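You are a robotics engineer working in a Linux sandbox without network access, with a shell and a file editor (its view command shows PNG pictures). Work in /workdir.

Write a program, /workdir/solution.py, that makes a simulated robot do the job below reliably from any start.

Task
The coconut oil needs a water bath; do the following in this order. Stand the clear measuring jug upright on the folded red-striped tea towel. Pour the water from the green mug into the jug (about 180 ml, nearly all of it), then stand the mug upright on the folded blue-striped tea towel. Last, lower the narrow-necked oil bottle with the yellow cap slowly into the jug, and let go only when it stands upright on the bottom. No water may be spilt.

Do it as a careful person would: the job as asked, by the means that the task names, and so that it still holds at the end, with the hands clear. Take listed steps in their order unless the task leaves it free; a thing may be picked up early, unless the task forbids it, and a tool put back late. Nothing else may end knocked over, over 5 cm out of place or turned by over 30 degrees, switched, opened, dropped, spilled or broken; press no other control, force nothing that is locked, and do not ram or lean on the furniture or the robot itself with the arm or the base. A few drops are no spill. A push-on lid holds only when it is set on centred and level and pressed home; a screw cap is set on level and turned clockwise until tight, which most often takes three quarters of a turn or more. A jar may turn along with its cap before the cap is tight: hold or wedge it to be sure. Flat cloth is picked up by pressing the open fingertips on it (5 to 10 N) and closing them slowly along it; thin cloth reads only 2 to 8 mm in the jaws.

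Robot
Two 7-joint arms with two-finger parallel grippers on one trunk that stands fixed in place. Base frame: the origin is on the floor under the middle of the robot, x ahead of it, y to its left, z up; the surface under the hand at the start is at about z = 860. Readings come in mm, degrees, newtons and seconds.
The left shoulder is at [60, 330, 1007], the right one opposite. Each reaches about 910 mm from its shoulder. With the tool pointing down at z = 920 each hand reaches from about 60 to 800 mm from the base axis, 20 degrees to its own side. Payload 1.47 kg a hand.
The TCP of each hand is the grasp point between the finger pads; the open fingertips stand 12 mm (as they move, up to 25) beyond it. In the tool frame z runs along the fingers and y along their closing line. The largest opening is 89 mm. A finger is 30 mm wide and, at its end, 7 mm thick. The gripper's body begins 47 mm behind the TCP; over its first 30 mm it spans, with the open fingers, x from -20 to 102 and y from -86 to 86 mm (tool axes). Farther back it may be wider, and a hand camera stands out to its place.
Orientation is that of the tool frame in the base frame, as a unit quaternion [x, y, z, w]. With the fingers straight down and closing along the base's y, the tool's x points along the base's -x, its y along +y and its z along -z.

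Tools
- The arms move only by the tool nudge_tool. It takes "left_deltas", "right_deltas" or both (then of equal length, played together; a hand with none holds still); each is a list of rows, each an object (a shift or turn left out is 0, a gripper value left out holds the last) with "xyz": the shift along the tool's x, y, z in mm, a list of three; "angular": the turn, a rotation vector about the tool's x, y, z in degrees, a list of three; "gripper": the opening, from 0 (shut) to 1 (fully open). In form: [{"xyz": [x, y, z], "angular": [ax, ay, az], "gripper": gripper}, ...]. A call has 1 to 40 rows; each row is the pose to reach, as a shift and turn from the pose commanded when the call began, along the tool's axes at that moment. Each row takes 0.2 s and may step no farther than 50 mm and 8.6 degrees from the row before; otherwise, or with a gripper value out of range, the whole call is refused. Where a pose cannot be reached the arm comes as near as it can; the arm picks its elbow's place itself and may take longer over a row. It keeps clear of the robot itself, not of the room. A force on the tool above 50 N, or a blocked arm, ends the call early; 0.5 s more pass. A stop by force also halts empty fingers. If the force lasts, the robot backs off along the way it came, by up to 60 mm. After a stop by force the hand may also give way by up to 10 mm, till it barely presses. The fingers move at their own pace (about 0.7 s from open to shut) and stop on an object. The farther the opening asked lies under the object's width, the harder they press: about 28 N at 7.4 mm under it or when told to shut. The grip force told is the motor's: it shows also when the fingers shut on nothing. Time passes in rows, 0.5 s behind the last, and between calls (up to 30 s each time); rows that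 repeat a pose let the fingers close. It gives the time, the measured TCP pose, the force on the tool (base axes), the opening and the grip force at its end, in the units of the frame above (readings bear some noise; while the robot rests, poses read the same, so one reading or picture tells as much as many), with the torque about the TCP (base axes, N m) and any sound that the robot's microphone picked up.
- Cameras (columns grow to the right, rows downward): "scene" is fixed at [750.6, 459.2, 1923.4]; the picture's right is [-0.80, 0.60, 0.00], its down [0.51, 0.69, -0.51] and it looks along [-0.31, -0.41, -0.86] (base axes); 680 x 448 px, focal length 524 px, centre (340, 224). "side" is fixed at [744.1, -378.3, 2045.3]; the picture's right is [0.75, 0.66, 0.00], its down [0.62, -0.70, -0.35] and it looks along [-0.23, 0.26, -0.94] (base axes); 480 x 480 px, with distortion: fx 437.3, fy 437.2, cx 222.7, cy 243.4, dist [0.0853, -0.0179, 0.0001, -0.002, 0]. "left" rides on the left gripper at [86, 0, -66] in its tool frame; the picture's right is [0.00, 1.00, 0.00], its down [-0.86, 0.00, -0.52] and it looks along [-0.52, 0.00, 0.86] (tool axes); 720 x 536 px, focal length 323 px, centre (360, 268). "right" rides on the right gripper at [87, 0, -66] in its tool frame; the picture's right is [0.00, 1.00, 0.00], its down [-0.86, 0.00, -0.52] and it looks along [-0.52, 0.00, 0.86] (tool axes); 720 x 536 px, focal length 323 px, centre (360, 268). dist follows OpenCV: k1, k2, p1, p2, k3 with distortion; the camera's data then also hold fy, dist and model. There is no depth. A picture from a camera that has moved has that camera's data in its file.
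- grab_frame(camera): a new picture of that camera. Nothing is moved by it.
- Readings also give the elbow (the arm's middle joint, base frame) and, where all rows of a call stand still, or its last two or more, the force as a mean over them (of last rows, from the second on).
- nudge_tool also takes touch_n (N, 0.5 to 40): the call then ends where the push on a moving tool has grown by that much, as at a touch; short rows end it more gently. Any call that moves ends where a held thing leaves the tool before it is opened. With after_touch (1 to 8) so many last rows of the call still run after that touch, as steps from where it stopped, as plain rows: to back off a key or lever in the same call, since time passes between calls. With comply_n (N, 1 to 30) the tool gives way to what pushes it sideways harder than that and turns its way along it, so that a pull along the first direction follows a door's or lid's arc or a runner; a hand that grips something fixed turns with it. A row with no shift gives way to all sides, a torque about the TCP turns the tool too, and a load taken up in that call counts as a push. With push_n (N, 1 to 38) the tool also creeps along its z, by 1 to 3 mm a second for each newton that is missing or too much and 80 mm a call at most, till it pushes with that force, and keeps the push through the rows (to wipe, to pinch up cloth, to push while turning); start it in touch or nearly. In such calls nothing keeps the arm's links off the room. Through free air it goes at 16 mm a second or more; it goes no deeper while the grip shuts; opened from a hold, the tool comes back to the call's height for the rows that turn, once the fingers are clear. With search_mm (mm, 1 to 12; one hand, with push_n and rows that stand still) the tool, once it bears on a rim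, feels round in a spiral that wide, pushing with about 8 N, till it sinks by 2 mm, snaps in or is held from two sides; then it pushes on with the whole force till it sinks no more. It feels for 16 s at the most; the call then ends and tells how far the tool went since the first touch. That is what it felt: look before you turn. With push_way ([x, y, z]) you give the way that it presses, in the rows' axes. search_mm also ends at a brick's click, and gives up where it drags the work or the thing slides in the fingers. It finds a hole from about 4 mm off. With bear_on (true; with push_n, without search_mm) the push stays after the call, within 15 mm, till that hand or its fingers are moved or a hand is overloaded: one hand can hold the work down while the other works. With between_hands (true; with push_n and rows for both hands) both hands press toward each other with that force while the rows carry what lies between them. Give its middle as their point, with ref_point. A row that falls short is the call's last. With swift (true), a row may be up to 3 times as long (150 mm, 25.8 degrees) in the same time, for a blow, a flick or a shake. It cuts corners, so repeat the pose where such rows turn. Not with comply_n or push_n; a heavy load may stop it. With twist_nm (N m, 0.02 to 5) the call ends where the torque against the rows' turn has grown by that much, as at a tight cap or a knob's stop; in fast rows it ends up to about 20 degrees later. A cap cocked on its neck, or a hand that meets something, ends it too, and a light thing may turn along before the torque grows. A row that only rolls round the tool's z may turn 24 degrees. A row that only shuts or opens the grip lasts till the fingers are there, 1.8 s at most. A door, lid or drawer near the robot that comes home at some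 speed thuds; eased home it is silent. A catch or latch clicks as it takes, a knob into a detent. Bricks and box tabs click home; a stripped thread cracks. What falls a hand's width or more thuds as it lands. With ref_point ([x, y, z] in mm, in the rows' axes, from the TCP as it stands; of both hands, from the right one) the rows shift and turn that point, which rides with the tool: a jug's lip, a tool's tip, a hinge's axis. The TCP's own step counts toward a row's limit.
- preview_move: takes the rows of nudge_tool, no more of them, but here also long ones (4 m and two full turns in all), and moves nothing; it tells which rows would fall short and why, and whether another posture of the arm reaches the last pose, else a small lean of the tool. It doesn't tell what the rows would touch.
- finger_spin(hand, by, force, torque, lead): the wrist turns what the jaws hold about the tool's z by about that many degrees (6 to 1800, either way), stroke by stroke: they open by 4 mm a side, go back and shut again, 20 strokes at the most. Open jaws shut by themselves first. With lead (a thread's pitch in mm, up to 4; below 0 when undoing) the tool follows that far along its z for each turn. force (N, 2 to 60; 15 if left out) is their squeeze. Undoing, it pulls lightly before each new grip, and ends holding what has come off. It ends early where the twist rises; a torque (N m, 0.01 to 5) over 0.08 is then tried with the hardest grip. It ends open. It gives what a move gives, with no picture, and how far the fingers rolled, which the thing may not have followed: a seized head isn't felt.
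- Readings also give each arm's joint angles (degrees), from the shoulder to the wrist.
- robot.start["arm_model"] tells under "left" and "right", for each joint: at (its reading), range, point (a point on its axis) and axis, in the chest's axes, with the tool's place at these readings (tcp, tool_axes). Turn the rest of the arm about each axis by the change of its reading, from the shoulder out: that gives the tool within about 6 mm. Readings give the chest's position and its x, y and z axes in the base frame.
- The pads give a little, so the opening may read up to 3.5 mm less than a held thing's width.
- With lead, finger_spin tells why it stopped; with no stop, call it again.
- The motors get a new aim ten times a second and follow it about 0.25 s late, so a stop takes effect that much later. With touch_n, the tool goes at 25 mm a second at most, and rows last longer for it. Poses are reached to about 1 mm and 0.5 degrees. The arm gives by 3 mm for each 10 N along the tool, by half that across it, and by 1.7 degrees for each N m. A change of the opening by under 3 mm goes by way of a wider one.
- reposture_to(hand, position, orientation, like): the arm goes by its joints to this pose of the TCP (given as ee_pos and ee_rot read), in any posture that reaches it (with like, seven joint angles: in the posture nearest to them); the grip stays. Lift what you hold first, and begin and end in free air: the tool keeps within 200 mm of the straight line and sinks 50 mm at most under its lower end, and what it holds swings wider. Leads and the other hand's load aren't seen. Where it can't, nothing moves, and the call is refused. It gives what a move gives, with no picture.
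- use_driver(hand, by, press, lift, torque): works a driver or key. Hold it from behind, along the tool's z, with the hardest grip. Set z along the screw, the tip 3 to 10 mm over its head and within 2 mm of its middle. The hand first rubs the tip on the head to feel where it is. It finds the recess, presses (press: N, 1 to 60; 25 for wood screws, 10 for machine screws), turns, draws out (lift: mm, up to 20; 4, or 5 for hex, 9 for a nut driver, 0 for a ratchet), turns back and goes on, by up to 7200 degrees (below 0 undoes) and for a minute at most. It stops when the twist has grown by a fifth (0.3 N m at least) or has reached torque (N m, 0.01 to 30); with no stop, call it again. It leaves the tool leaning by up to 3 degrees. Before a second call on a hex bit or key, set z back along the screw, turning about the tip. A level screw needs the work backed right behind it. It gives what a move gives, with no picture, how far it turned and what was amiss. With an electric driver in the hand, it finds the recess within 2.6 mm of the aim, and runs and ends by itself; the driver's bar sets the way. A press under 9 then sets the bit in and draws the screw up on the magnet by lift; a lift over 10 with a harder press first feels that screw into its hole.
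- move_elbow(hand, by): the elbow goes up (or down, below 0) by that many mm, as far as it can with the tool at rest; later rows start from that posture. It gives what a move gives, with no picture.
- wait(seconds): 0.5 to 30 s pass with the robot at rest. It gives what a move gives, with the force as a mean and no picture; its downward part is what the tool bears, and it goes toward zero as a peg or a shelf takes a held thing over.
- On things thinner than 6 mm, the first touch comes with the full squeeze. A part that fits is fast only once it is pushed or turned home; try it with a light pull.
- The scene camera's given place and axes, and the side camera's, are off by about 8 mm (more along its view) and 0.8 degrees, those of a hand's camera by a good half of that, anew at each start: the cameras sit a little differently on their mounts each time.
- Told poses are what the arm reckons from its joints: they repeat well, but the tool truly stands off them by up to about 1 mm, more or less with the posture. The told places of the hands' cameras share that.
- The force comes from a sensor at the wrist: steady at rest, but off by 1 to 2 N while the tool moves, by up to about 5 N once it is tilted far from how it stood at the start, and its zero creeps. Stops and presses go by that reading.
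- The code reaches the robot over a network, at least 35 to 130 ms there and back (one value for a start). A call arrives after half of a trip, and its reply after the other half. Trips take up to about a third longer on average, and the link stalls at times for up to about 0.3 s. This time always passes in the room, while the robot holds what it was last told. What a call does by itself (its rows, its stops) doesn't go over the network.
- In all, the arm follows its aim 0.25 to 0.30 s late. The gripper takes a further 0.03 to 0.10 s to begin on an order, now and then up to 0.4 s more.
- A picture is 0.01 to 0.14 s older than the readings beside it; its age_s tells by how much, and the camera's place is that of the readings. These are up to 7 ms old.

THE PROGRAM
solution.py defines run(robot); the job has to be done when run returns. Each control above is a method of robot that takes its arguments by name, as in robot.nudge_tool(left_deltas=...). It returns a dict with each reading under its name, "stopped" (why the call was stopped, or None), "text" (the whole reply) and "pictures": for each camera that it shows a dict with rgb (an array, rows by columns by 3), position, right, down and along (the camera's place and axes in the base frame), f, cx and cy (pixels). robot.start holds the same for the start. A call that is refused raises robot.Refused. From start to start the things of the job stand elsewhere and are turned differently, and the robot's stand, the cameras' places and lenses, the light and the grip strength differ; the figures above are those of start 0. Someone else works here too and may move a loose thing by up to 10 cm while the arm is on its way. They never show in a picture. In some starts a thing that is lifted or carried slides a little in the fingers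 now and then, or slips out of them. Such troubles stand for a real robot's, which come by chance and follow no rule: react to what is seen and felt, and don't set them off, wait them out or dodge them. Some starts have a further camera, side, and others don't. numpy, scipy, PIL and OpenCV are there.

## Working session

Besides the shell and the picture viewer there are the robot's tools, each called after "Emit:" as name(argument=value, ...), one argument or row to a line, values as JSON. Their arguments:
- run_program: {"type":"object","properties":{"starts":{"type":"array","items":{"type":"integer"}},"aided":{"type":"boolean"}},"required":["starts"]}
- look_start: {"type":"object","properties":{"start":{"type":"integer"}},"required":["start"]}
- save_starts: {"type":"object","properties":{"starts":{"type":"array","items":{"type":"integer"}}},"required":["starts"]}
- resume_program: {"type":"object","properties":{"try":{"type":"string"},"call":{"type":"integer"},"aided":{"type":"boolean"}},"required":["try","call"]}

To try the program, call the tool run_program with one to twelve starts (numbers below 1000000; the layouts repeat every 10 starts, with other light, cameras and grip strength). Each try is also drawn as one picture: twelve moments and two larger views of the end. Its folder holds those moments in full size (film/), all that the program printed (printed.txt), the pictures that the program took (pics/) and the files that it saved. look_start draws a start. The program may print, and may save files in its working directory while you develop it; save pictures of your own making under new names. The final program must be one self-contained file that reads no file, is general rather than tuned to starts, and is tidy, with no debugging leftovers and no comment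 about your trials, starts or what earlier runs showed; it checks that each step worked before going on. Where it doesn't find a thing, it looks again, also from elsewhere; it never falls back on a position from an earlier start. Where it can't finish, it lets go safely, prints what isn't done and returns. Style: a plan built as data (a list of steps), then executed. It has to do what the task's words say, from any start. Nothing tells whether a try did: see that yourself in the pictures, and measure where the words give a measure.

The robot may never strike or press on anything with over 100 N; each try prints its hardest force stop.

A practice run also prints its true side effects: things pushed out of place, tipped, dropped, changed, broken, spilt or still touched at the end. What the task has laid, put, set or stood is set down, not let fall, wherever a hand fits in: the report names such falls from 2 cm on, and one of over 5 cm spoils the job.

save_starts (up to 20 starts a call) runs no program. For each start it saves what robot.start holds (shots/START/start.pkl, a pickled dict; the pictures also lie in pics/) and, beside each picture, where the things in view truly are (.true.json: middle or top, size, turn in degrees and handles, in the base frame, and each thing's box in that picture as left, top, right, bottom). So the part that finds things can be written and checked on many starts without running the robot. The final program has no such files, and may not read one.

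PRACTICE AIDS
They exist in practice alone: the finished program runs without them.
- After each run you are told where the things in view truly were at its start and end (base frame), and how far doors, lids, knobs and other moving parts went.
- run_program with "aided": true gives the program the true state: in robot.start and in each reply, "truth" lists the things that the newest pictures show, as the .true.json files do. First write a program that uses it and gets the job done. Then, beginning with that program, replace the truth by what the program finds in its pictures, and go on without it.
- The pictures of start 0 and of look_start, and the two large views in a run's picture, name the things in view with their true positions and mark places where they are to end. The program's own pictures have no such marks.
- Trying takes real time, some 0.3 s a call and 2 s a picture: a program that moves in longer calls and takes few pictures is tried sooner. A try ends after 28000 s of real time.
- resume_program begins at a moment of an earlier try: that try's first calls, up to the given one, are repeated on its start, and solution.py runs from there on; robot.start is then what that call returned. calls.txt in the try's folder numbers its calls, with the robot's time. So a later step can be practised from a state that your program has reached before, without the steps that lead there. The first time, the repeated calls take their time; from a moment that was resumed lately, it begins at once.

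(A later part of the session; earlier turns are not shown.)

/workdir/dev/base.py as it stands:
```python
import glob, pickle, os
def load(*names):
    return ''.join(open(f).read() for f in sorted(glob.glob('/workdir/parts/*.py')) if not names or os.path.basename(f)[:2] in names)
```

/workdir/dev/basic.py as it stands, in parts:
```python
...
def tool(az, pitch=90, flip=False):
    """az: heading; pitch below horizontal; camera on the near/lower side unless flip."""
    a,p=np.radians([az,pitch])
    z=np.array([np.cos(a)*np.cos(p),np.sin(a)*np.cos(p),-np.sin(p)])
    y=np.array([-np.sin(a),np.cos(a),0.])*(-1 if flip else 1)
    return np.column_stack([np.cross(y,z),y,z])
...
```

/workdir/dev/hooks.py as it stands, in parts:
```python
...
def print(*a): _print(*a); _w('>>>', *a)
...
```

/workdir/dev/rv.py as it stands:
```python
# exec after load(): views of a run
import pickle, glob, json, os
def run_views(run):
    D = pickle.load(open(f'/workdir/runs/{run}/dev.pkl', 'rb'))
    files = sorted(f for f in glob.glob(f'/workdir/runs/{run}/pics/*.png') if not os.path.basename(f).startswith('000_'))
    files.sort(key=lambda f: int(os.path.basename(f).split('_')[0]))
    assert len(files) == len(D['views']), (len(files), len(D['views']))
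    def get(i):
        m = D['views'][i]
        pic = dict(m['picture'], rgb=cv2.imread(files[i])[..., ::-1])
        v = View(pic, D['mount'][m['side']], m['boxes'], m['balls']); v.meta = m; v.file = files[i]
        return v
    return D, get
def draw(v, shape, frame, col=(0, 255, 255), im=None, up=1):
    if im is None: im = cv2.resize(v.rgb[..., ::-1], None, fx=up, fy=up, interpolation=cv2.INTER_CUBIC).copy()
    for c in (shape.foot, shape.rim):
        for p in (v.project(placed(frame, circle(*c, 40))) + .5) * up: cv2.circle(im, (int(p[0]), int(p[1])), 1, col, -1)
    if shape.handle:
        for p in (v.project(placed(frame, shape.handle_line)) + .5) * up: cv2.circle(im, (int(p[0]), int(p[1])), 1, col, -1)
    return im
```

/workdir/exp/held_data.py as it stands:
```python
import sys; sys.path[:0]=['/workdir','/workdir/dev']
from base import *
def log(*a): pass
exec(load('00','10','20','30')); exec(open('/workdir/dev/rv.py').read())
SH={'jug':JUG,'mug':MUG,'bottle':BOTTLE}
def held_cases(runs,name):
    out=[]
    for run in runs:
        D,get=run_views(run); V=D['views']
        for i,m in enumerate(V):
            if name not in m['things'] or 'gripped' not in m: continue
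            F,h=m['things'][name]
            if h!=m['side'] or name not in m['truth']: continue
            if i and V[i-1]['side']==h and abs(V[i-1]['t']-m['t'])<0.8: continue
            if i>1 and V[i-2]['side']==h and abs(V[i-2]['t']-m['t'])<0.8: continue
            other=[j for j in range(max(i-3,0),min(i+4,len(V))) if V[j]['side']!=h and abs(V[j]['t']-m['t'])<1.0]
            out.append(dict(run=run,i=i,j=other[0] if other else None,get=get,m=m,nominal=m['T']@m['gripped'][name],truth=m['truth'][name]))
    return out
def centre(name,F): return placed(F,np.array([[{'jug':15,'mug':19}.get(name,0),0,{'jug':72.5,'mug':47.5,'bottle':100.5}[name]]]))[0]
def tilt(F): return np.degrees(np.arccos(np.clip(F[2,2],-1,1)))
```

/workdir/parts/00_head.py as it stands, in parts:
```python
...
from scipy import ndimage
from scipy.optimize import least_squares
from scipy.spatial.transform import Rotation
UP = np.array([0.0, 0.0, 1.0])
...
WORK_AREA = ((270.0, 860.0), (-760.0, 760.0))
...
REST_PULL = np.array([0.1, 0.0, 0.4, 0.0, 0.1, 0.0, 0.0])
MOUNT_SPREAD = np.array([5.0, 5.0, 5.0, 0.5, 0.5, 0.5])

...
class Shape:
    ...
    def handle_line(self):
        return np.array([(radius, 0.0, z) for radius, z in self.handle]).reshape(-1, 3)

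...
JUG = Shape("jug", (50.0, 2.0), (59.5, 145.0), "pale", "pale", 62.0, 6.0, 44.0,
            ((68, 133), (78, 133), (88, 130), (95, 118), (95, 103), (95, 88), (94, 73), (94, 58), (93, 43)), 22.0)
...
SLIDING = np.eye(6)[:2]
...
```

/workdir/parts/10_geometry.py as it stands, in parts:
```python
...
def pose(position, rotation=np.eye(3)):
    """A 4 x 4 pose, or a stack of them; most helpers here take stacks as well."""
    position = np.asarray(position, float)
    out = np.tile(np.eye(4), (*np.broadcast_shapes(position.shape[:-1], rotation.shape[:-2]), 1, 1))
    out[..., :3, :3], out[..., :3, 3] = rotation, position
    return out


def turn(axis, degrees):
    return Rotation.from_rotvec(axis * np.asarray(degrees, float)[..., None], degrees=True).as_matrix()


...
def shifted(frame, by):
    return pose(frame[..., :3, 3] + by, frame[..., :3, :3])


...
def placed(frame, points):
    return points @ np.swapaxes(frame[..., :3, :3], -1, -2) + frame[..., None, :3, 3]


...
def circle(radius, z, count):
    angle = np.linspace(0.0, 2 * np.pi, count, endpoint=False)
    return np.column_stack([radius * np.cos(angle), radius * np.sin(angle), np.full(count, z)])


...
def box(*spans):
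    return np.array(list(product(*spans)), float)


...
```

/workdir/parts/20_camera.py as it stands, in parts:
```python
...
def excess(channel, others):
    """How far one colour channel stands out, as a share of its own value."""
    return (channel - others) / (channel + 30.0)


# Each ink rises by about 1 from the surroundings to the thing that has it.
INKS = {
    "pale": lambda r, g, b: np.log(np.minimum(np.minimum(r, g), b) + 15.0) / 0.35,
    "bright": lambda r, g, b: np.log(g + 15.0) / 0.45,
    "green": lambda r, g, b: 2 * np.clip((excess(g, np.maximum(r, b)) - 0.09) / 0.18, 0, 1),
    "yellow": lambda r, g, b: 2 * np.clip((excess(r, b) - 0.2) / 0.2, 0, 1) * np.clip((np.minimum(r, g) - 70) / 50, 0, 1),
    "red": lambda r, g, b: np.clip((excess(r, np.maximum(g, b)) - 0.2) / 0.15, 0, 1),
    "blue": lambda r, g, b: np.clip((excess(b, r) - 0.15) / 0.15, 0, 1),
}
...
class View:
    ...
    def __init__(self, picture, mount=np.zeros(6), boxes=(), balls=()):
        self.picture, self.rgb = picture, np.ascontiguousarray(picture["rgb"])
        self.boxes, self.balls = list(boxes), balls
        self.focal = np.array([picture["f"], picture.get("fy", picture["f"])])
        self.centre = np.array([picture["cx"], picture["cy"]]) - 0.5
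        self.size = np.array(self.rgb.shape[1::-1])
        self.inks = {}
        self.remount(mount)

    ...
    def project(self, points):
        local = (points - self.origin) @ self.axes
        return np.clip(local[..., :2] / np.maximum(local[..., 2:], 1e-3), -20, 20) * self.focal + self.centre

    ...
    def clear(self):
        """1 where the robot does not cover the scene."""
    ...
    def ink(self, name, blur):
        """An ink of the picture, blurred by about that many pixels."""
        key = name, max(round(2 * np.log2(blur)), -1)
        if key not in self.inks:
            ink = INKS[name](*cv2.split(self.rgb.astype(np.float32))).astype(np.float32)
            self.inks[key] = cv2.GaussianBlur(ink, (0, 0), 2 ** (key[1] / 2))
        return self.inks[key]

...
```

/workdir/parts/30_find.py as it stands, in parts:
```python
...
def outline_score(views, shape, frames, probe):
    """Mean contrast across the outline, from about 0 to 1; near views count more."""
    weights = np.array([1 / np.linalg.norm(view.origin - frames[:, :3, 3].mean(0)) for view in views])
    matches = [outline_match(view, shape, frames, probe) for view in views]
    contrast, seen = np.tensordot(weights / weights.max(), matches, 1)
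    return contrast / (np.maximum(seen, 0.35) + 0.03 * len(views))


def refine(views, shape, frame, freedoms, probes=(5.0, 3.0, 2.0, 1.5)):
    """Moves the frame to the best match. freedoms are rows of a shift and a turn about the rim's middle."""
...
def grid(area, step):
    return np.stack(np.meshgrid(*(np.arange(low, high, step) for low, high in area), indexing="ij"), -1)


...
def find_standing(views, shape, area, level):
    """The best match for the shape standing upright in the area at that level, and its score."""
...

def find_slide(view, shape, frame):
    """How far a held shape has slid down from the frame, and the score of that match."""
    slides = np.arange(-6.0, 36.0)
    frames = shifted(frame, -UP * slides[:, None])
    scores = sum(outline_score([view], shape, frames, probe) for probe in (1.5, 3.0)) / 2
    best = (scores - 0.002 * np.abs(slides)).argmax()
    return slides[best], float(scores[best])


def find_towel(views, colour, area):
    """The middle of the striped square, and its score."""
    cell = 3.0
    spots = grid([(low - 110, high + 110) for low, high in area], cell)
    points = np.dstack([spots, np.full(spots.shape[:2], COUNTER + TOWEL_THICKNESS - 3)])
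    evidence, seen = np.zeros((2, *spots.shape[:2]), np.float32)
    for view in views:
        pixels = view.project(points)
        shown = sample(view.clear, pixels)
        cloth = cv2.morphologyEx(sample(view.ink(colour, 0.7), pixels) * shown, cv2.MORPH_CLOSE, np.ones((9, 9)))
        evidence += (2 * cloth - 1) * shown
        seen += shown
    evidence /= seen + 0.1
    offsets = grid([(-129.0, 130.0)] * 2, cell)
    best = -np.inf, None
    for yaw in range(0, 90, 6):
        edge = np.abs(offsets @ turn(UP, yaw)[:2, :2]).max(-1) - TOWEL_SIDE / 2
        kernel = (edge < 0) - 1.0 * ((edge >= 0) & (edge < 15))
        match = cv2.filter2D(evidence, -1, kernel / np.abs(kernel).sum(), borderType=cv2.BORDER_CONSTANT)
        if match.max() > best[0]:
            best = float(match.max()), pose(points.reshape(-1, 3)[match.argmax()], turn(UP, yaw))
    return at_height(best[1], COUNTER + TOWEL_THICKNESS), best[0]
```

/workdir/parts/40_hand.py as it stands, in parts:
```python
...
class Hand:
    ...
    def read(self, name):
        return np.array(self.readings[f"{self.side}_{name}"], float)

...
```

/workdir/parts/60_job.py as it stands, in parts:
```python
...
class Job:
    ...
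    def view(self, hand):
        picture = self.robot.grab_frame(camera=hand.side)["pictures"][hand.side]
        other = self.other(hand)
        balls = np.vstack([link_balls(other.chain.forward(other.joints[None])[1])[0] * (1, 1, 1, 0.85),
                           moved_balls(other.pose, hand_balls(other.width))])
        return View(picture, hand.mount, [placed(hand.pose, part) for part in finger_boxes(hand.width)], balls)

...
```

View /workdir/viz/pud014.png

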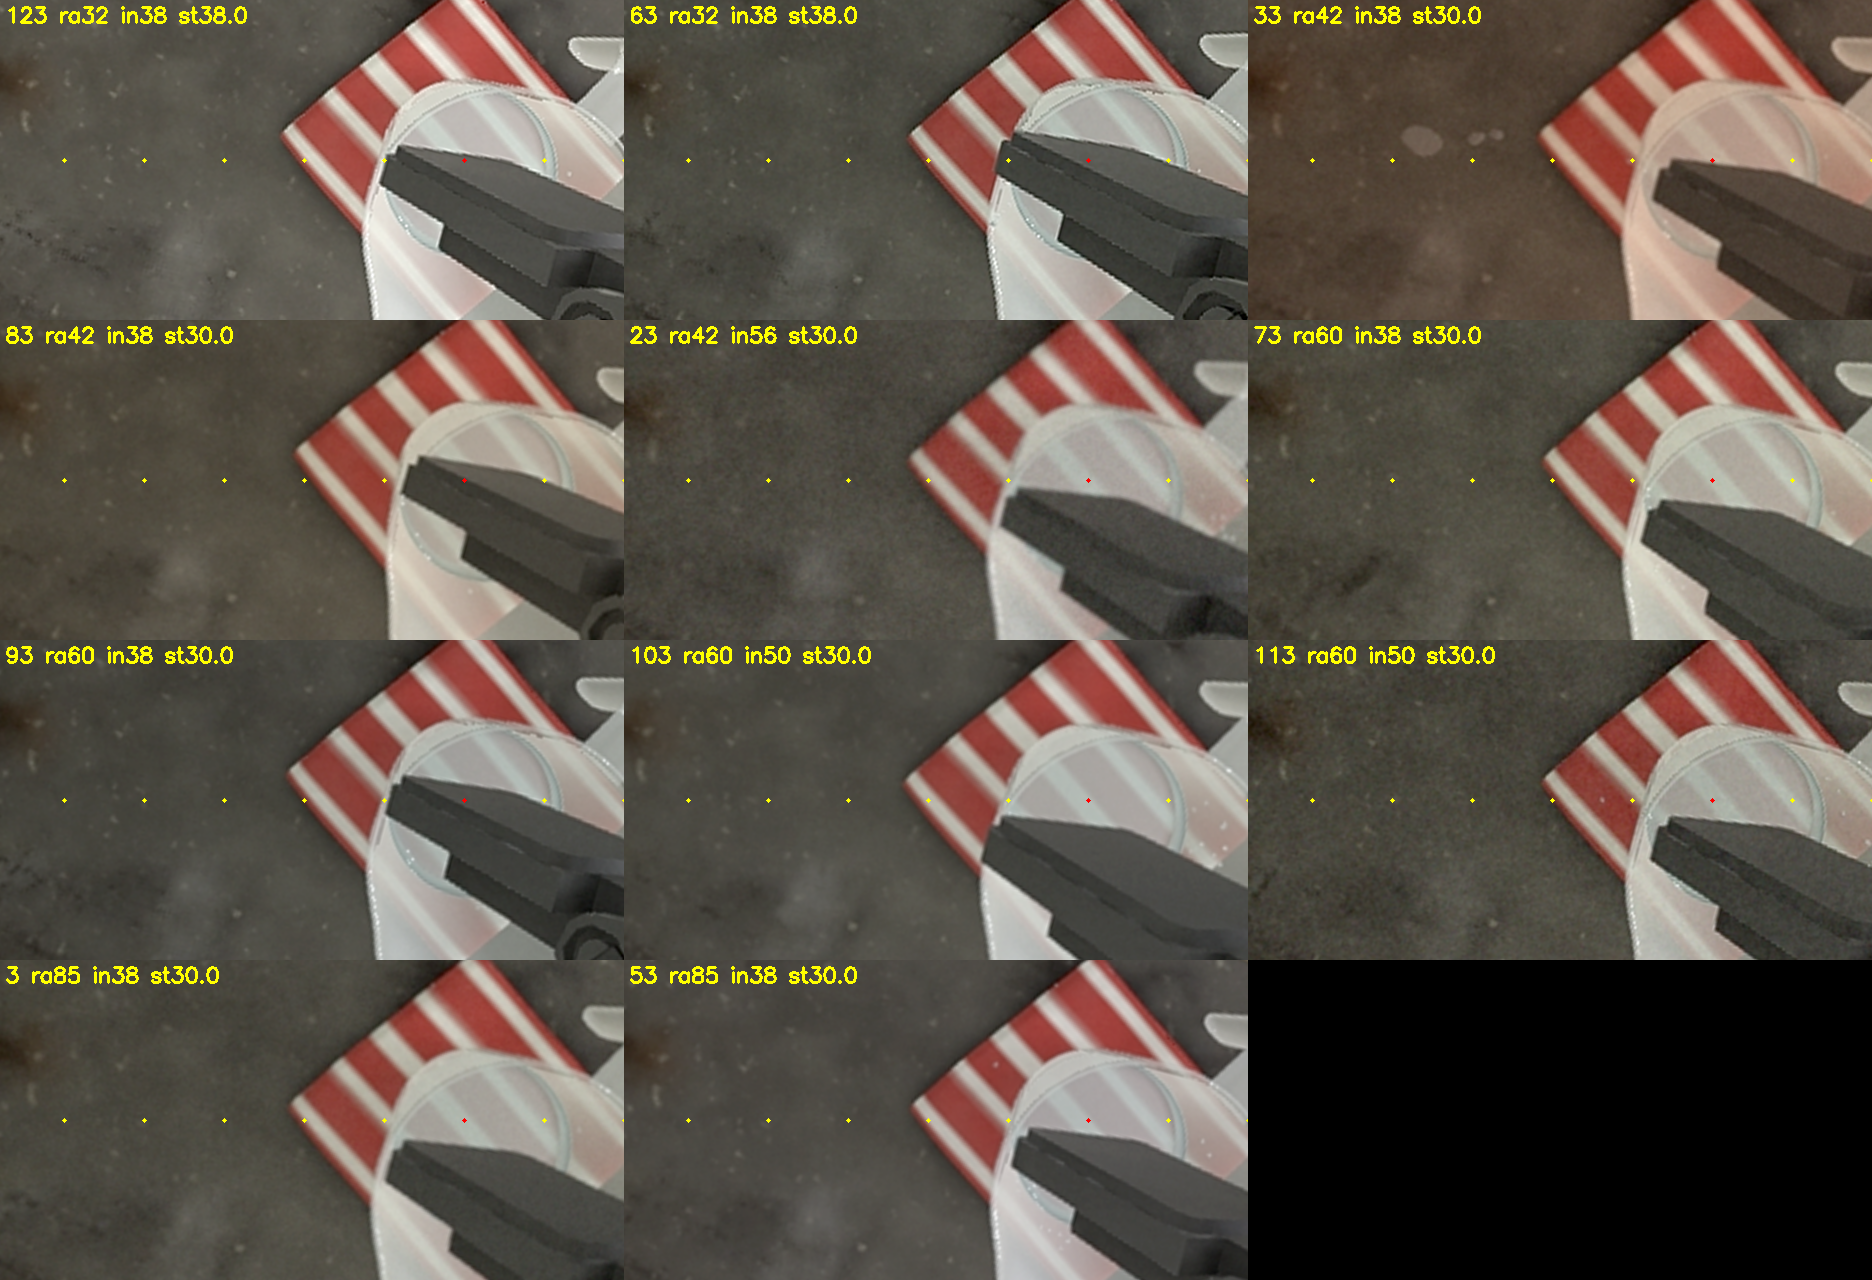

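```bash
cd /workdir; cat > exp/h8.py <<'EOF'
exec(open('/workdir/exp/held_data.py').read())
runs=['013_start0','013_start1','013_start3','013_start4','013_start5','013_start6']
S=np.arange(-30.,36,5)
print(' '*12,S.astype(int))
for name in ('jug','bottle'):
  for c in held_cases(runs,name):
    v=c['get'](c['i']); F=c['nominal']; sh=SH[name]; fr=shifted(F,-UP*S[:,None]); fine=np.arange(-30.,36); ff=shifted(F,-UP*fine[:,None])
    def sc(views,fr): return sum(outline_score(views,sh,fr,p) for p in (1.5,3.0))/2
    u=c['get'](c['i']); u.boxes=[]; u.balls=()
    txt=f"{name[:3]} {c['run'][-1]} {c['i']} "
    for tag,views in (('masked',[v]),('bare',[u]))+((('watch',[c['get'](c['j'])]),) if c['j'] else ()):
        s=sc(views,ff); far=np.abs(fine)>8
        txt+=f"| {tag} best {fine[s.argmax()]:.0f} {s.max():.2f} at0 {s[np.abs(fine)<3].max():.2f} far {s[far].max():.2f} "
    print(txt)
C=held_cases(['013_start1','013_start4'],'jug')
ims=[]
for c in (C[1],C[4]):
    v=c['get'](c['i']); im=(v.rgb[...,::-1]*(0.5+0.5*v.clear[...,None])).astype('u1').copy(); draw(v,JUG,c['nominal'],im=im); draw(v,JUG,shifted(c['nominal'],-14*UP),(255,0,255),im=im); ims.append(im)
cv2.imwrite('/workdir/viz/a.png',np.hstack(ims))
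EOF
python3 exp/h8.py
```

```text
             [-30 -25 -20 -15 -10  -5   0   5  10  15  20  25  30  35]
jug 0 20 | masked best 1 0.73 at0 0.73 far 0.68 | bare best 0 0.73 at0 0.73 far 0.65 | watch best -3 0.58 at0 0.57 far 0.34 
jug 0 23 | masked best 12 0.70 at0 0.68 far 0.70 | bare best 0 0.66 at0 0.66 far 0.59 | watch best -3 0.57 at0 0.57 far 0.42 
jug 0 25 | masked best 4 0.62 at0 0.61 far 0.60 | bare best -4 0.68 at0 0.65 far 0.60 
jug 1 20 | masked best 0 0.70 at0 0.70 far 0.65 | bare best 0 0.57 at0 0.57 far 0.55 | watch best 0 0.66 at0 0.66 far 0.44 
jug 1 23 | masked best 14 0.59 at0 0.55 far 0.59 | bare best 14 0.52 at0 0.49 far 0.52 | watch best -1 0.59 at0 0.59 far 0.40 
jug 1 25 | masked best 0 0.65 at0 0.65 far 0.58 | bare best 1 0.54 at0 0.54 far 0.47 
jug 3 20 | masked best 2 0.74 at0 0.74 far 0.65 | bare best 1 0.68 at0 0.68 far 0.62 | watch best 1 0.66 at0 0.66 far 0.38 
jug 3 23 | masked best 1 0.67 at0 0.67 far 0.61 | bare best -6 0.62 at0 0.60 far 0.59 | watch best 0 0.57 at0 0.57 far 0.31 
jug 3 25 | masked best 1 0.60 at0 0.60 far 0.47 | bare best -6 0.59 at0 0.57 far 0.56 
jug 4 20 | masked best 2 0.74 at0 0.74 far 0.71 | bare best -6 0.68 at0 0.68 far 0.65 | watch best -1 0.60 at0 0.60 far 0.42 
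jug 4 23 | masked best 15 0.56 at0 0.50 far 0.56 | bare best -6 0.52 at0 0.48 far 0.48 | watch best -2 0.56 at0 0.56 far 0.40 
jug 4 25 | masked best 0 0.63 at0 0.63 far 0.49 | bare best -6 0.63 at0 0.59 far 0.57 
jug 5 20 | masked best 0 0.78 at0 0.78 far 0.64 | bare best 1 0.59 at0 0.59 far 0.55 | watch best -1 0.66 at0 0.66 far 0.47 
jug 5 23 | masked best 4 0.51 at0 0.48 far 0.48 | bare best 14 0.44 at0 0.40 far 0.44 | watch best 0 0.58 at0 0.58 far 0.38 
jug 5 25 | masked best 4 0.63 at0 0.57 far 0.54 | bare best 3 0.50 at0 0.46 far 0.47 
jug 6 20 | masked best 2 0.69 at0 0.69 far 0.64 | bare best 1 0.67 at0 0.67 far 0.58 | watch best 0 0.52 at0 0.52 far 0.36 
jug 6 23 | masked best 1 0.58 at0 0.58 far 0.51 | bare best 1 0.56 at0 0.56 far 0.49 | watch best -1 0.57 at0 0.57 far 0.37 
jug 6 25 | masked best 1 0.66 at0 0.66 far 0.52 | bare best 1 0.62 at0 0.62 far 0.54 
bot 1 63 | masked best 1 0.39 at0 0.39 far 0.20 | bare best 1 0.32 at0 0.32 far 0.22 | watch best 13 0.29 at0 0.25 far 0.29 
bot 1 65 | masked best 1 0.51 at0 0.51 far 0.25 | bare best 3 0.55 at0 0.55 far 0.44 
bot 1 67 | masked best 1 0.50 at0 0.50 far 0.25 | bare best 3 0.49 at0 0.48 far 0.38 | watch best 18 0.09 at0 0.02 far 0.09 
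bot 1 69 | masked best 1 0.43 at0 0.43 far 0.20 | bare best 2 0.35 at0 0.35 far 0.27 
bot 3 57 | masked best 1 0.49 at0 0.49 far 0.44 | bare best 5 0.51 at0 0.50 far 0.50 | watch best 5 0.20 at0 0.18 far 0.18 
bot 3 59 | masked best -2 0.45 at0 0.45 far 0.39 | bare best 4 0.51 at0 0.51 far 0.49 
bot 3 61 | masked best -4 0.43 at0 0.43 far 0.39 | bare best 1 0.47 at0 0.47 far 0.42 | watch best 3 0.30 at0 0.28 far 0.20 
bot 3 63 | masked best -6 0.37 at0 0.35 far 0.35 | bare best 1 0.41 at0 0.41 far 0.37 
```

View /workdir/viz/a.png

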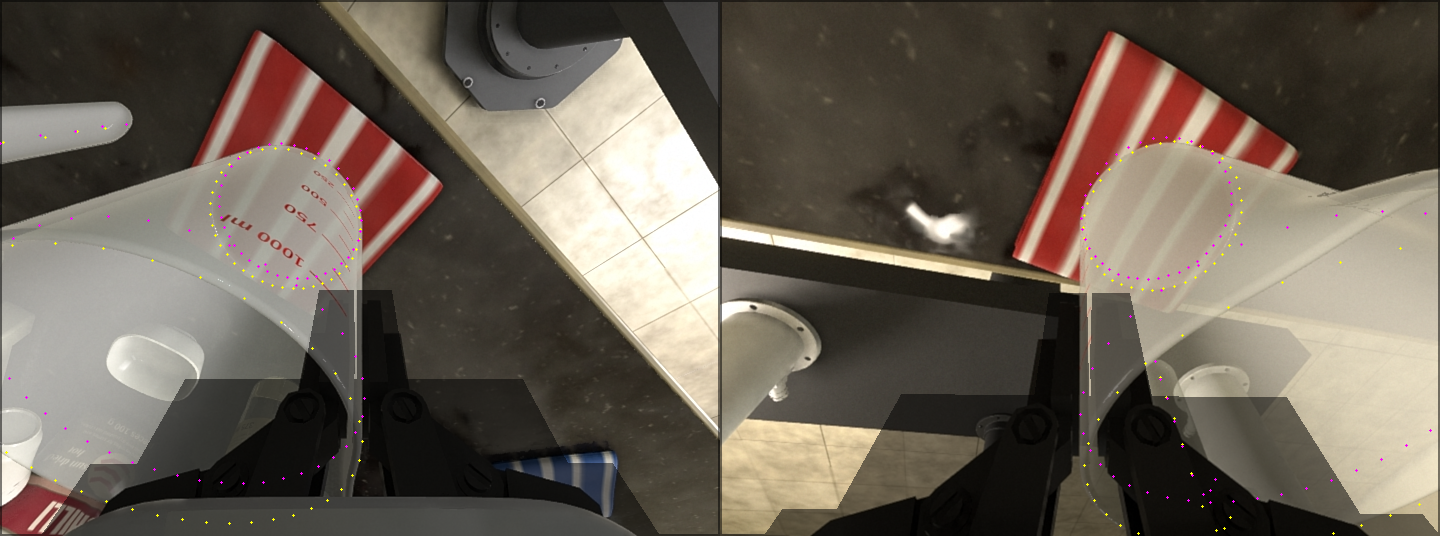

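```bash
cd /workdir; python3 - <<'EOF'
p='parts/30_find.py'; s=open(p).read()
a=s.index('def find_slide'); b=s.index('def find_towel')
new='''def find_slid(view, shape, frame):
    """The frame of a held shape that may have slid down, as seen from the side, and the score of that match."""
    slides = np.arange(-2.0, 46.0)
    frames = shifted(frame, -UP * slides[:, None])
    scores = sum(outline_score([view], shape, frames, probe) for probe in (1.5, 3.0)) / 2
    best = (scores - 0.002 * np.abs(slides)).argmax()
    return frames[best], float(scores[best])


def silhouette(view, shape, frame):
    """Where the shape's own colour would show, at half the picture's size."""
    mask = np.zeros(view.size[::-1] // 2, np.uint8)
    eye = placed(np.linalg.inv(frame), view.origin[None])[0]
    parts = [(np.vstack([circle(*shape.foot, 24), circle(*shape.rim, 24)]), 1)]
    if eye[2] > shape.height and shape.top_ink != shape.wall_ink:
        parts.append((circle(*shape.rim, 24), 0))
    if eye[0] > shape.radius and shape.handle:
        parts.append(((shape.handle_line[:, None] + box((1, 2), (-6.5, 6.5), (-4, 4))).reshape(-1, 3), 1))
    for points, value in parts:
        corners = np.round(8 * view.project(placed(frame, points)) - 4).astype(np.int32)
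        cv2.fillConvexPoly(mask, cv2.convexHull(corners), value, shift=4)
    return mask


def find_held(view, shape, frame, tool):
    """The frame of a shape that may have slid and swung between the pads, as the holding hand's camera sees it.

    Also gives how well its silhouette and its colour overlap, from 0 to 1.
    """
    ink = cv2.resize(view.ink(shape.wall_ink, 1.0).clip(0, 1), tuple(view.size // 2), interpolation=cv2.INTER_AREA)
    ink *= cv2.dilate(silhouette(view, shape, frame), np.ones((61, 61), np.uint8))
    total, axis = ink.sum(), tool[:3, 1]
    swings = float(bool(shape.handle))

    def moved(slide, aside, swing):
        pivot = tool[:3, 3] - abs(slide) * frame[:3, 2] + aside * np.cross(axis, frame[:3, 2])
        return pose(pivot, turn(axis, swing * swings)) @ shifted(frame, -tool[:3, 3])

    def miss(motion):
        mask = silhouette(view, shape, moved(*motion))
        shared = ink[mask > 0].sum()
        return np.abs(motion) @ (0.0004, 0.001, 0.0003) - shared / (total + mask.sum() - shared)

    starts = sorted(box(np.arange(0, 31, 5), [0], np.arange(-25, 26, 5)), key=miss)[:3]
    best = min((minimize(miss, start, method="Nelder-Mead", tol=0.1,
                         options={"initial_simplex": start + 4 * np.eye(4, 3)}) for start in starts),
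               key=lambda fit: fit.fun)
    return moved(*best.x), -best.fun


'''
open(p,'w').write(s[:a]+new+s[b:])
p='parts/00_head.py'; s=open(p).read()
open(p,'w').write(s.replace("import least_squares","import least_squares, minimize"))
EOF
cat > exp/h9.py <<'EOF'
exec(open('/workdir/exp/held_data.py').read())
import time
if len(sys.argv)>2: INKS['yellow']=eval(sys.argv[2])
name=sys.argv[1]
runs=['009_start2','011_start2','013_start1','013_start3','013_start4','013_start5','013_start6']+[f'014_start{k}' for k in (3,23,33,53,63,73,83,93,103,113,123)]
C=held_cases(runs,name); E=[]; seen={}
for c in C:
    key=(c['run'],c['truth'][2],tuple((c['truth'][3]/30).round())); seen[key]=seen.get(key,0)+1
    if seen[key]>1: continue
    v=c['get'](c['i']); t=time.time()
    for pre in ((0,) if name=='mug' else (0,12)):
        F,s=find_held(v,SH[name],shifted(c['nominal'],UP*pre),c['m']['T'])
        e=c['truth'][3]-centre(name,F); e0=c['truth'][3]-centre(name,c['nominal'])
        if name!='mug' or np.abs(e).max()>3.5 or abs(tilt(F)-c['truth'][2])>3 or s<.85: print(f"{c['run']} {c['i']} pre {pre} nom {e0.round()} t{c['truth'][2]} err {e.round()} t{tilt(F):.0f} {s:.2f}")
        if c['run'][:3]!='014': E.append([*e,tilt(F)-c['truth'][2],s,time.time()-t])
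X=np.array(E); print(len(X),np.sqrt((X**2).mean(0)).round(2),np.abs(X).max(0).round(2),X[:,4].min())
EOF
python3 exp/h9.py mug; python3 exp/h9.py bottle
```

```text
013_start1 44 pre 0 nom [ -2.   1. -12.] t2 err [ 1. -4. -0.] t2 0.94
013_start5 47 pre 0 nom [-5.  6. -5.] t10 err [-2.  4. -1.] t11 0.87
013_start5 48 pre 0 nom [-5.  6. -4.] t10 err [-2.  4. -1.] t10 0.82
014_start3 0 pre 0 nom [-0.  1. -0.] t0 err [ 5. -9. -0.] t0 0.85
014_start3 1 pre 0 nom [ 4. -5. -9.] t95 err [-1.  2.  8.] t96 0.87
014_start23 0 pre 0 nom [0. 1. 0.] t0 err [ 3. -4.  1.] t2 0.92
014_start23 1 pre 0 nom [ 1. -0. -2.] t107 err [-1.  3.  4.] t106 0.95
014_start33 0 pre 0 nom [-1.  1.  0.] t0 err [ 3. -6.  2.] t0 0.89
014_start33 1 pre 0 nom [ 4. -6. -9.] t96 err [-1.  2.  5.] t96 0.92
014_start53 0 pre 0 nom [-1.  1. -3.] t2 err [ 2. -4.  2.] t2 0.90
014_start63 0 pre 0 nom [-1.  1.  0.] t0 err [ 5. -9. -1.] t5 0.89
014_start63 1 pre 0 nom [ 0. -1. -1.] t107 err [-1.  2. 10.] t112 0.92
014_start83 0 pre 0 nom [-1.  2. -5.] t3 err [-4.  6. -6.] t3 0.87
014_start83 1 pre 0 nom [  7. -11. -10.] t93 err [ 5. -8. -8.] t100 0.92
57 [1.31 1.61 0.93 0.86 0.92 0.14] [3.09 3.87 1.92 2.62 0.98 0.31] 0.8222893443532348
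013_start1 63 pre 0 nom [-0. -1. -1.] t0 err [ 7.  3. 12.] t0 0.69
013_start1 63 pre 12 nom [-0. -1. -1.] t0 err [ 7.  3. 12.] t0 0.68
013_start1 65 pre 0 nom [-1. -0. -1.] t0 err [2. 1. 7.] t0 0.81
013_start1 65 pre 12 nom [-1. -0. -1.] t0 err [0. 0. 4.] t0 0.81
013_start1 67 pre 0 nom [-1. -0. -1.] t0 err [2. 2. 7.] t0 0.81
013_start1 67 pre 12 nom [-1. -0. -1.] t0 err [2. 2. 7.] t0 0.80
013_start1 69 pre 0 nom [-1. -1. -1.] t0 err [ 5.  3. 11.] t0 0.74
013_start1 69 pre 12 nom [-1. -1. -1.] t0 err [3. 1. 8.] t0 0.73
013_start3 57 pre 0 nom [-1. -1.  0.] t1 err [-2. -1.  5.] t0 0.74
013_start3 57 pre 12 nom [-1. -1.  0.] t1 err [-2. -1.  9.] t0 0.72
013_start3 59 pre 0 nom [-2.  0. -0.] t1 err [-2.  1.  5.] t0 0.80
013_start3 59 pre 12 nom [-2.  0. -0.] t1 err [-2.  1.  5.] t0 0.79
013_start3 61 pre 0 nom [-2. -0. -0.] t1 err [-2.  0.  5.] t0 0.74
013_start3 61 pre 12 nom [-2. -0. -0.] t1 err [-2.  0.  4.] t0 0.72
013_start3 63 pre 0 nom [-2. -0. -0.] t1 err [-3.  2.  6.] t0 0.72
013_start3 63 pre 12 nom [-2. -0. -0.] t1 err [-3.  3. 12.] t0 0.71
16 [3.45 1.74 7.92 0.57 0.75 0.17] [ 6.94  3.3  12.47  0.97  0.81  0.27] 0.680427223553558
```

```bash
cd /workdir; cat > exp/h10.py <<'EOF'
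exec(open('/workdir/exp/held_data.py').read())
C=held_cases(['013_start1','013_start3'],'bottle')
for c in C[::3]:
    v=c['get'](c['i']); F=c['nominal']; p=v.project(placed(F,np.array([[0,0,204.]])))[0].astype(int)
    print(c['run'],c['i'],'row',[tuple(int(x) for x in v.rgb[p[1],p[0]+d]) for d in (-70,-62,-50,-25,0,25,50,62,70)])
    print('   col',[tuple(int(x) for x in v.rgb[p[1]+d,p[0]]) for d in (-70,-62,-50,-25,0,25,50,62,70)])
EOF
python3 exp/h10.py
python3 exp/h9.py bottle "lambda r,g,b: 2*np.clip((excess(r,b)-0.25)/0.2,0,1)*np.clip((np.minimum(r,g)-35)/30,0,1)"
```

```text
013_start1 63 row [(27, 28, 24), (61, 52, 37), (77, 62, 34), (106, 85, 47), (128, 102, 55), (121, 97, 52), (86, 68, 38), (66, 57, 44), (40, 37, 32)]
   col [(124, 98, 52), (126, 100, 56), (165, 135, 73), (135, 108, 57), (128, 102, 55), (120, 97, 54), (130, 100, 58), (164, 166, 154), (161, 164, 155)]
013_start1 69 row [(33, 32, 28), (62, 55, 40), (81, 65, 36), (118, 95, 51), (133, 106, 56), (121, 97, 51), (77, 61, 33), (63, 55, 42), (36, 35, 31)]
   col [(147, 117, 59), (148, 117, 60), (164, 134, 72), (141, 114, 62), (133, 106, 56), (124, 98, 53), (116, 94, 53), (51, 49, 39), (35, 34, 30)]
013_start3 61 row [(36, 34, 29), (62, 53, 38), (72, 59, 33), (132, 104, 56), (144, 116, 61), (129, 103, 53), (66, 57, 38), (41, 40, 35), (46, 47, 40)]
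   col [(81, 80, 70), (181, 171, 154), (188, 153, 77), (172, 138, 71), (144, 116, 61), (124, 99, 52), (112, 90, 49), (167, 147, 117), (176, 168, 139)]
013_start1 63 pre 0 nom [-0. -1. -1.] t0 err [ 1. -0.  2.] t0 0.74
013_start1 63 pre 12 nom [-0. -1. -1.] t0 err [ 0. -1.  0.] t0 0.72
013_start1 65 pre 0 nom [-1. -0. -1.] t0 err [-0. -0.  3.] t0 0.91
013_start1 65 pre 12 nom [-1. -0. -1.] t0 err [-1. -0.  3.] t0 0.91
013_start1 67 pre 0 nom [-1. -0. -1.] t0 err [-0. -0.  3.] t0 0.93
013_start1 67 pre 12 nom [-1. -0. -1.] t0 err [-0. -0.  3.] t0 0.93
013_start1 69 pre 0 nom [-1. -1. -1.] t0 err [ 0. -0.  3.] t0 0.91
013_start1 69 pre 12 nom [-1. -1. -1.] t0 err [ 1. -0.  3.] t0 0.91
013_start3 57 pre 0 nom [-1. -1.  0.] t1 err [-2. -0.  3.] t0 0.77
013_start3 57 pre 12 nom [-1. -1.  0.] t1 err [-2. -0.  3.] t0 0.73
013_start3 59 pre 0 nom [-2.  0. -0.] t1 err [-2.  1.  0.] t0 0.80
013_start3 59 pre 12 nom [-2.  0. -0.] t1 err [-2.  1. -1.] t0 0.79
013_start3 61 pre 0 nom [-2. -0. -0.] t1 err [-2.  0.  1.] t0 0.82
013_start3 61 pre 12 nom [-2. -0. -0.] t1 err [-2.  0.  0.] t0 0.81
013_start3 63 pre 0 nom [-2. -0. -0.] t1 err [-1. -1. -0.] t0 0.85
013_start3 63 pre 12 nom [-2. -0. -0.] t1 err [-1. -1. -3.] t0 0.85
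16 [1.45 0.46 2.26 0.57 0.84 0.18] [2.33 0.92 3.42 0.97 0.93 0.29] 0.7195876844888399
```

```bash
cd /workdir; cat > exp/cast.py <<'EOF'
import cv2,glob,numpy as np
rows=[]
for f in sorted(glob.glob('shots/*/pics/*left*.png')+glob.glob('shots/*/pics/*right*.png')):
    im=cv2.imread(f)[...,::-1].astype(float)[:300]+1
    rows.append((f,np.median(im[...,0]/im[...,1]),np.median(im[...,2]/im[...,1]),np.median(im[...,1])))
for d in sorted(glob.glob('runs/014_*')):
    fs=sorted(glob.glob(d+'/pics/*.png'))
    for f in [x for x in fs if 'left' in x][-1:]+[x for x in fs if 'right' in x][:1]:
        im=cv2.imread(f)[...,::-1].astype(float)[:300]+1
        rows.append((f,np.median(im[...,0]/im[...,1]),np.median(im[...,2]/im[...,1]),np.median(im[...,1])))
X=np.array([r[1:] for r in rows]); print(len(X),np.percentile(X,[0,5,50,95,100],axis=0).round(2))
for r in sorted(rows,key=lambda r:r[2]/r[1])[:5]+sorted(rows,key=lambda r:r[2]/r[1])[-3:]: print(r[0],np.round(r[1:],2))
EOF
python3 exp/cast.py; ls runs/014_start33/pics shots/0/pics
```

```text
64 [[  1.     0.74  53.  ]
 [  1.01   0.8   56.15]
 [  1.04   0.85  74.  ]
 [  1.11   0.89  97.  ]
 [  1.27   0.9  121.  ]]
runs/014_start33/pics/092_left.png [ 1.27  0.74 67.  ]
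shots/4/pics/000_left.png [ 1.12  0.79 70.  ]
shots/8/pics/000_right.png [  1.12   0.82 120.  ]
shots/19/pics/000_left.png [ 1.11  0.81 78.  ]
shots/10/pics/000_left.png [ 1.09  0.8  55.  ]
runs/014_start53/pics/000_right.png [ 1.02  0.9  89.  ]
shots/9/pics/000_left.png [ 1.01  0.89 86.  ]
runs/014_start63/pics/000_right.png [ 1.    0.89 68.  ]
runs/014_start33/pics:
000_left.json
000_left.png
000_right.json
000_right.png
000_scene.json
000_scene.png
000_side.json
000_side.png
074_right.json
074_right.png
080_right.json
080_right.png
090_left.json
090_left.png
092_left.json
092_left.png

shots/0/pics:
000_left.json
000_left.png
000_left.true.json
000_right.json
000_right.png
000_right.true.json
000_scene.json
000_scene.png
000_scene.true.json
000_side.json
000_side.png
000_side.true.json
```

```bash
cd /workdir; python3 - <<'EOF'
p='parts/20_camera.py'; s=open(p).read()
old=s[s.index('    "yellow": lambda'):s.index('    "red": lambda')]
s=s.replace(old,'    "yellow": lambda r, g, b: 2 * ramp(excess(r, b), 0.25, 0.45) * ramp(np.minimum(r, g), 35, 65),\n')
s=s.replace('2 * np.clip((excess(g, np.maximum(r, b)) - 0.09) / 0.18, 0, 1)','2 * ramp(excess(g, np.maximum(r, b)), 0.09, 0.27)')
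s=s.replace('np.clip((excess(r, np.maximum(g, b)) - 0.2) / 0.15, 0, 1)','ramp(excess(r, np.maximum(g, b)), 0.2, 0.35)')
s=s.replace('np.clip((excess(b, r) - 0.15) / 0.15, 0, 1)','ramp(excess(b, r), 0.15, 0.3)')
s=s.replace('''# Each ink rises''','''def ramp(values, low, high):
    return np.clip((values - low) / (high - low), 0.0, 1.0)


def balanced(rgb):
    """The picture without its camera's colour cast: what is nearly grey gets the tint of the room's light."""
    pixels = rgb[::4, ::4].reshape(-1, 3) + 1.0
    tints = pixels / pixels[:, 1:2] / ROOM_TINT
    greyish = (np.abs(np.log(tints)).max(1) < 0.35) & (pixels.min(1) > 20) & (pixels.max(1) < 245)
    return (rgb / np.median(np.vstack([tints[greyish], np.ones((200, 3))]), axis=0)).astype(np.float32)


# Each ink rises''')
s=s.replace("INKS[name](*cv2.split(self.rgb.astype(np.float32)))","INKS[name](*self.colours)")
s=s.replace("        self.inks = {}\n","        self.colours, self.inks = cv2.split(balanced(self.rgb)), {}\n")
open(p,'w').write(s)
p='parts/00_head.py'; s=open(p).read()
s=s.replace("MOUNT_SPREAD =","ROOM_TINT = np.array([1.04, 1.0, 0.86])\nMOUNT_SPREAD =")
open(p,'w').write(s)
EOF
cat > exp/h11.py <<'EOF'
exec(open('/workdir/exp/held_data.py').read())
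import glob
for f in sorted(glob.glob('/workdir/runs/014_start33/pics/*t.png')):
    im=cv2.imread(f)[...,::-1]; print(f[-13:],(im.mean((0,1))/balanced(im).mean((0,1))*100).round())
for run in ['013_start0','013_start1','013_start3','013_start4','013_start5','013_start6','009_start2']:
    D,get=run_views(run); ov=[get(i) for i in (0,1,4,5,8,9,12,13)]; T=D['views'][15]['truth']; txt=run
    for name,sh in SH.items():
        f,s=find_standing(ov,sh,WORK_AREA,860.)
        spots=grid(WORK_AREA,6.0).reshape(-1,2); fr=pose(np.c_[spots,np.full(len(spots),860.)]); sc=outline_score(ov,sh,fr,7.0); sc[np.linalg.norm(spots-f[:2,3],axis=1)<90]=-1
        g,s2=refine(ov,sh,fr[sc.argmax()],SLIDING)
        txt+=f" | {name} {(f[:2,3]-T[name][0][:2]).round()} {s:.2f} 2nd {s2:.2f}"
    for c in ('red','blue'):
        f,s=find_towel(ov,c,WORK_AREA); txt+=f" | {c} {(f[:2,3]-T[c][0][:2]).round()} {s:.2f}"
    print(txt)
EOF
python3 exp/h11.py; python3 exp/h9.py mug | tail -1; python3 exp/h9.py bottle | tail -1
```

```text
/000_left.png [123. 100.  90.]
000_right.png [102. 100. 101.]
074_right.png [101. 100. 102.]
080_right.png [101. 100. 101.]
/090_left.png [121. 100.  89.]
/092_left.png [121. 100.  89.]
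013_start0 | jug [-1.  1.] 0.70 2nd 0.43 | mug [-1. -0.] 0.73 2nd 0.13 | bottle [-2.  2.] 0.71 2nd 0.20 | red [1. 0.] 0.84 | blue [-2.  0.] 0.80
013_start1 | jug [1. 1.] 0.76 2nd 0.34 | mug [-0.  2.] 0.65 2nd 0.12 | bottle [1. 0.] 0.75 2nd 0.27 | red [0. 2.] 0.81 | blue [-2.  1.] 0.77
013_start3 | jug [-1.  1.] 0.71 2nd 0.41 | mug [ 1. -1.] 0.71 2nd 0.15 | bottle [0. 1.] 0.67 2nd 0.19 | red [0. 2.] 0.82 | blue [0. 3.] 0.77
013_start4 | jug [-0.  1.] 0.71 2nd 0.34 | mug [-1. -1.] 0.65 2nd 0.13 | bottle [ 1. -2.] 0.67 2nd 0.27 | red [1. 1.] 0.81 | blue [-2.  0.] 0.78
013_start5 | jug [-1.  0.] 0.68 2nd 0.37 | mug [ 1. -1.] 0.76 2nd 0.12 | bottle [1. 0.] 0.68 2nd 0.25 | red [0. 2.] 0.82 | blue [ 0. -1.] 0.78
013_start6 | jug [ 1. -0.] 0.74 2nd 0.37 | mug [-1.  1.] 0.65 2nd 0.11 | bottle [ 0. -2.] 0.71 2nd 0.21 | red [1. 2.] 0.84 | blue [ 0. -3.] 0.82
009_start2 | jug [-1. -1.] 0.78 2nd 0.42 | mug [-1.  0.] 0.70 2nd 0.11 | bottle [ 0. -1.] 0.63 2nd 0.23 | red [-1.  0.] 0.85 | blue [ 1. -2.] 0.80
57 [1.31 1.63 0.91 0.89 0.92 0.16] [3.26 3.76 1.86 2.76 0.98 0.48] 0.8248580760626504
16 [1.53 0.6  1.92 0.57 0.83 0.19] [2.47 0.95 3.25 0.97 0.91 0.3 ] 0.7061817280130089
```

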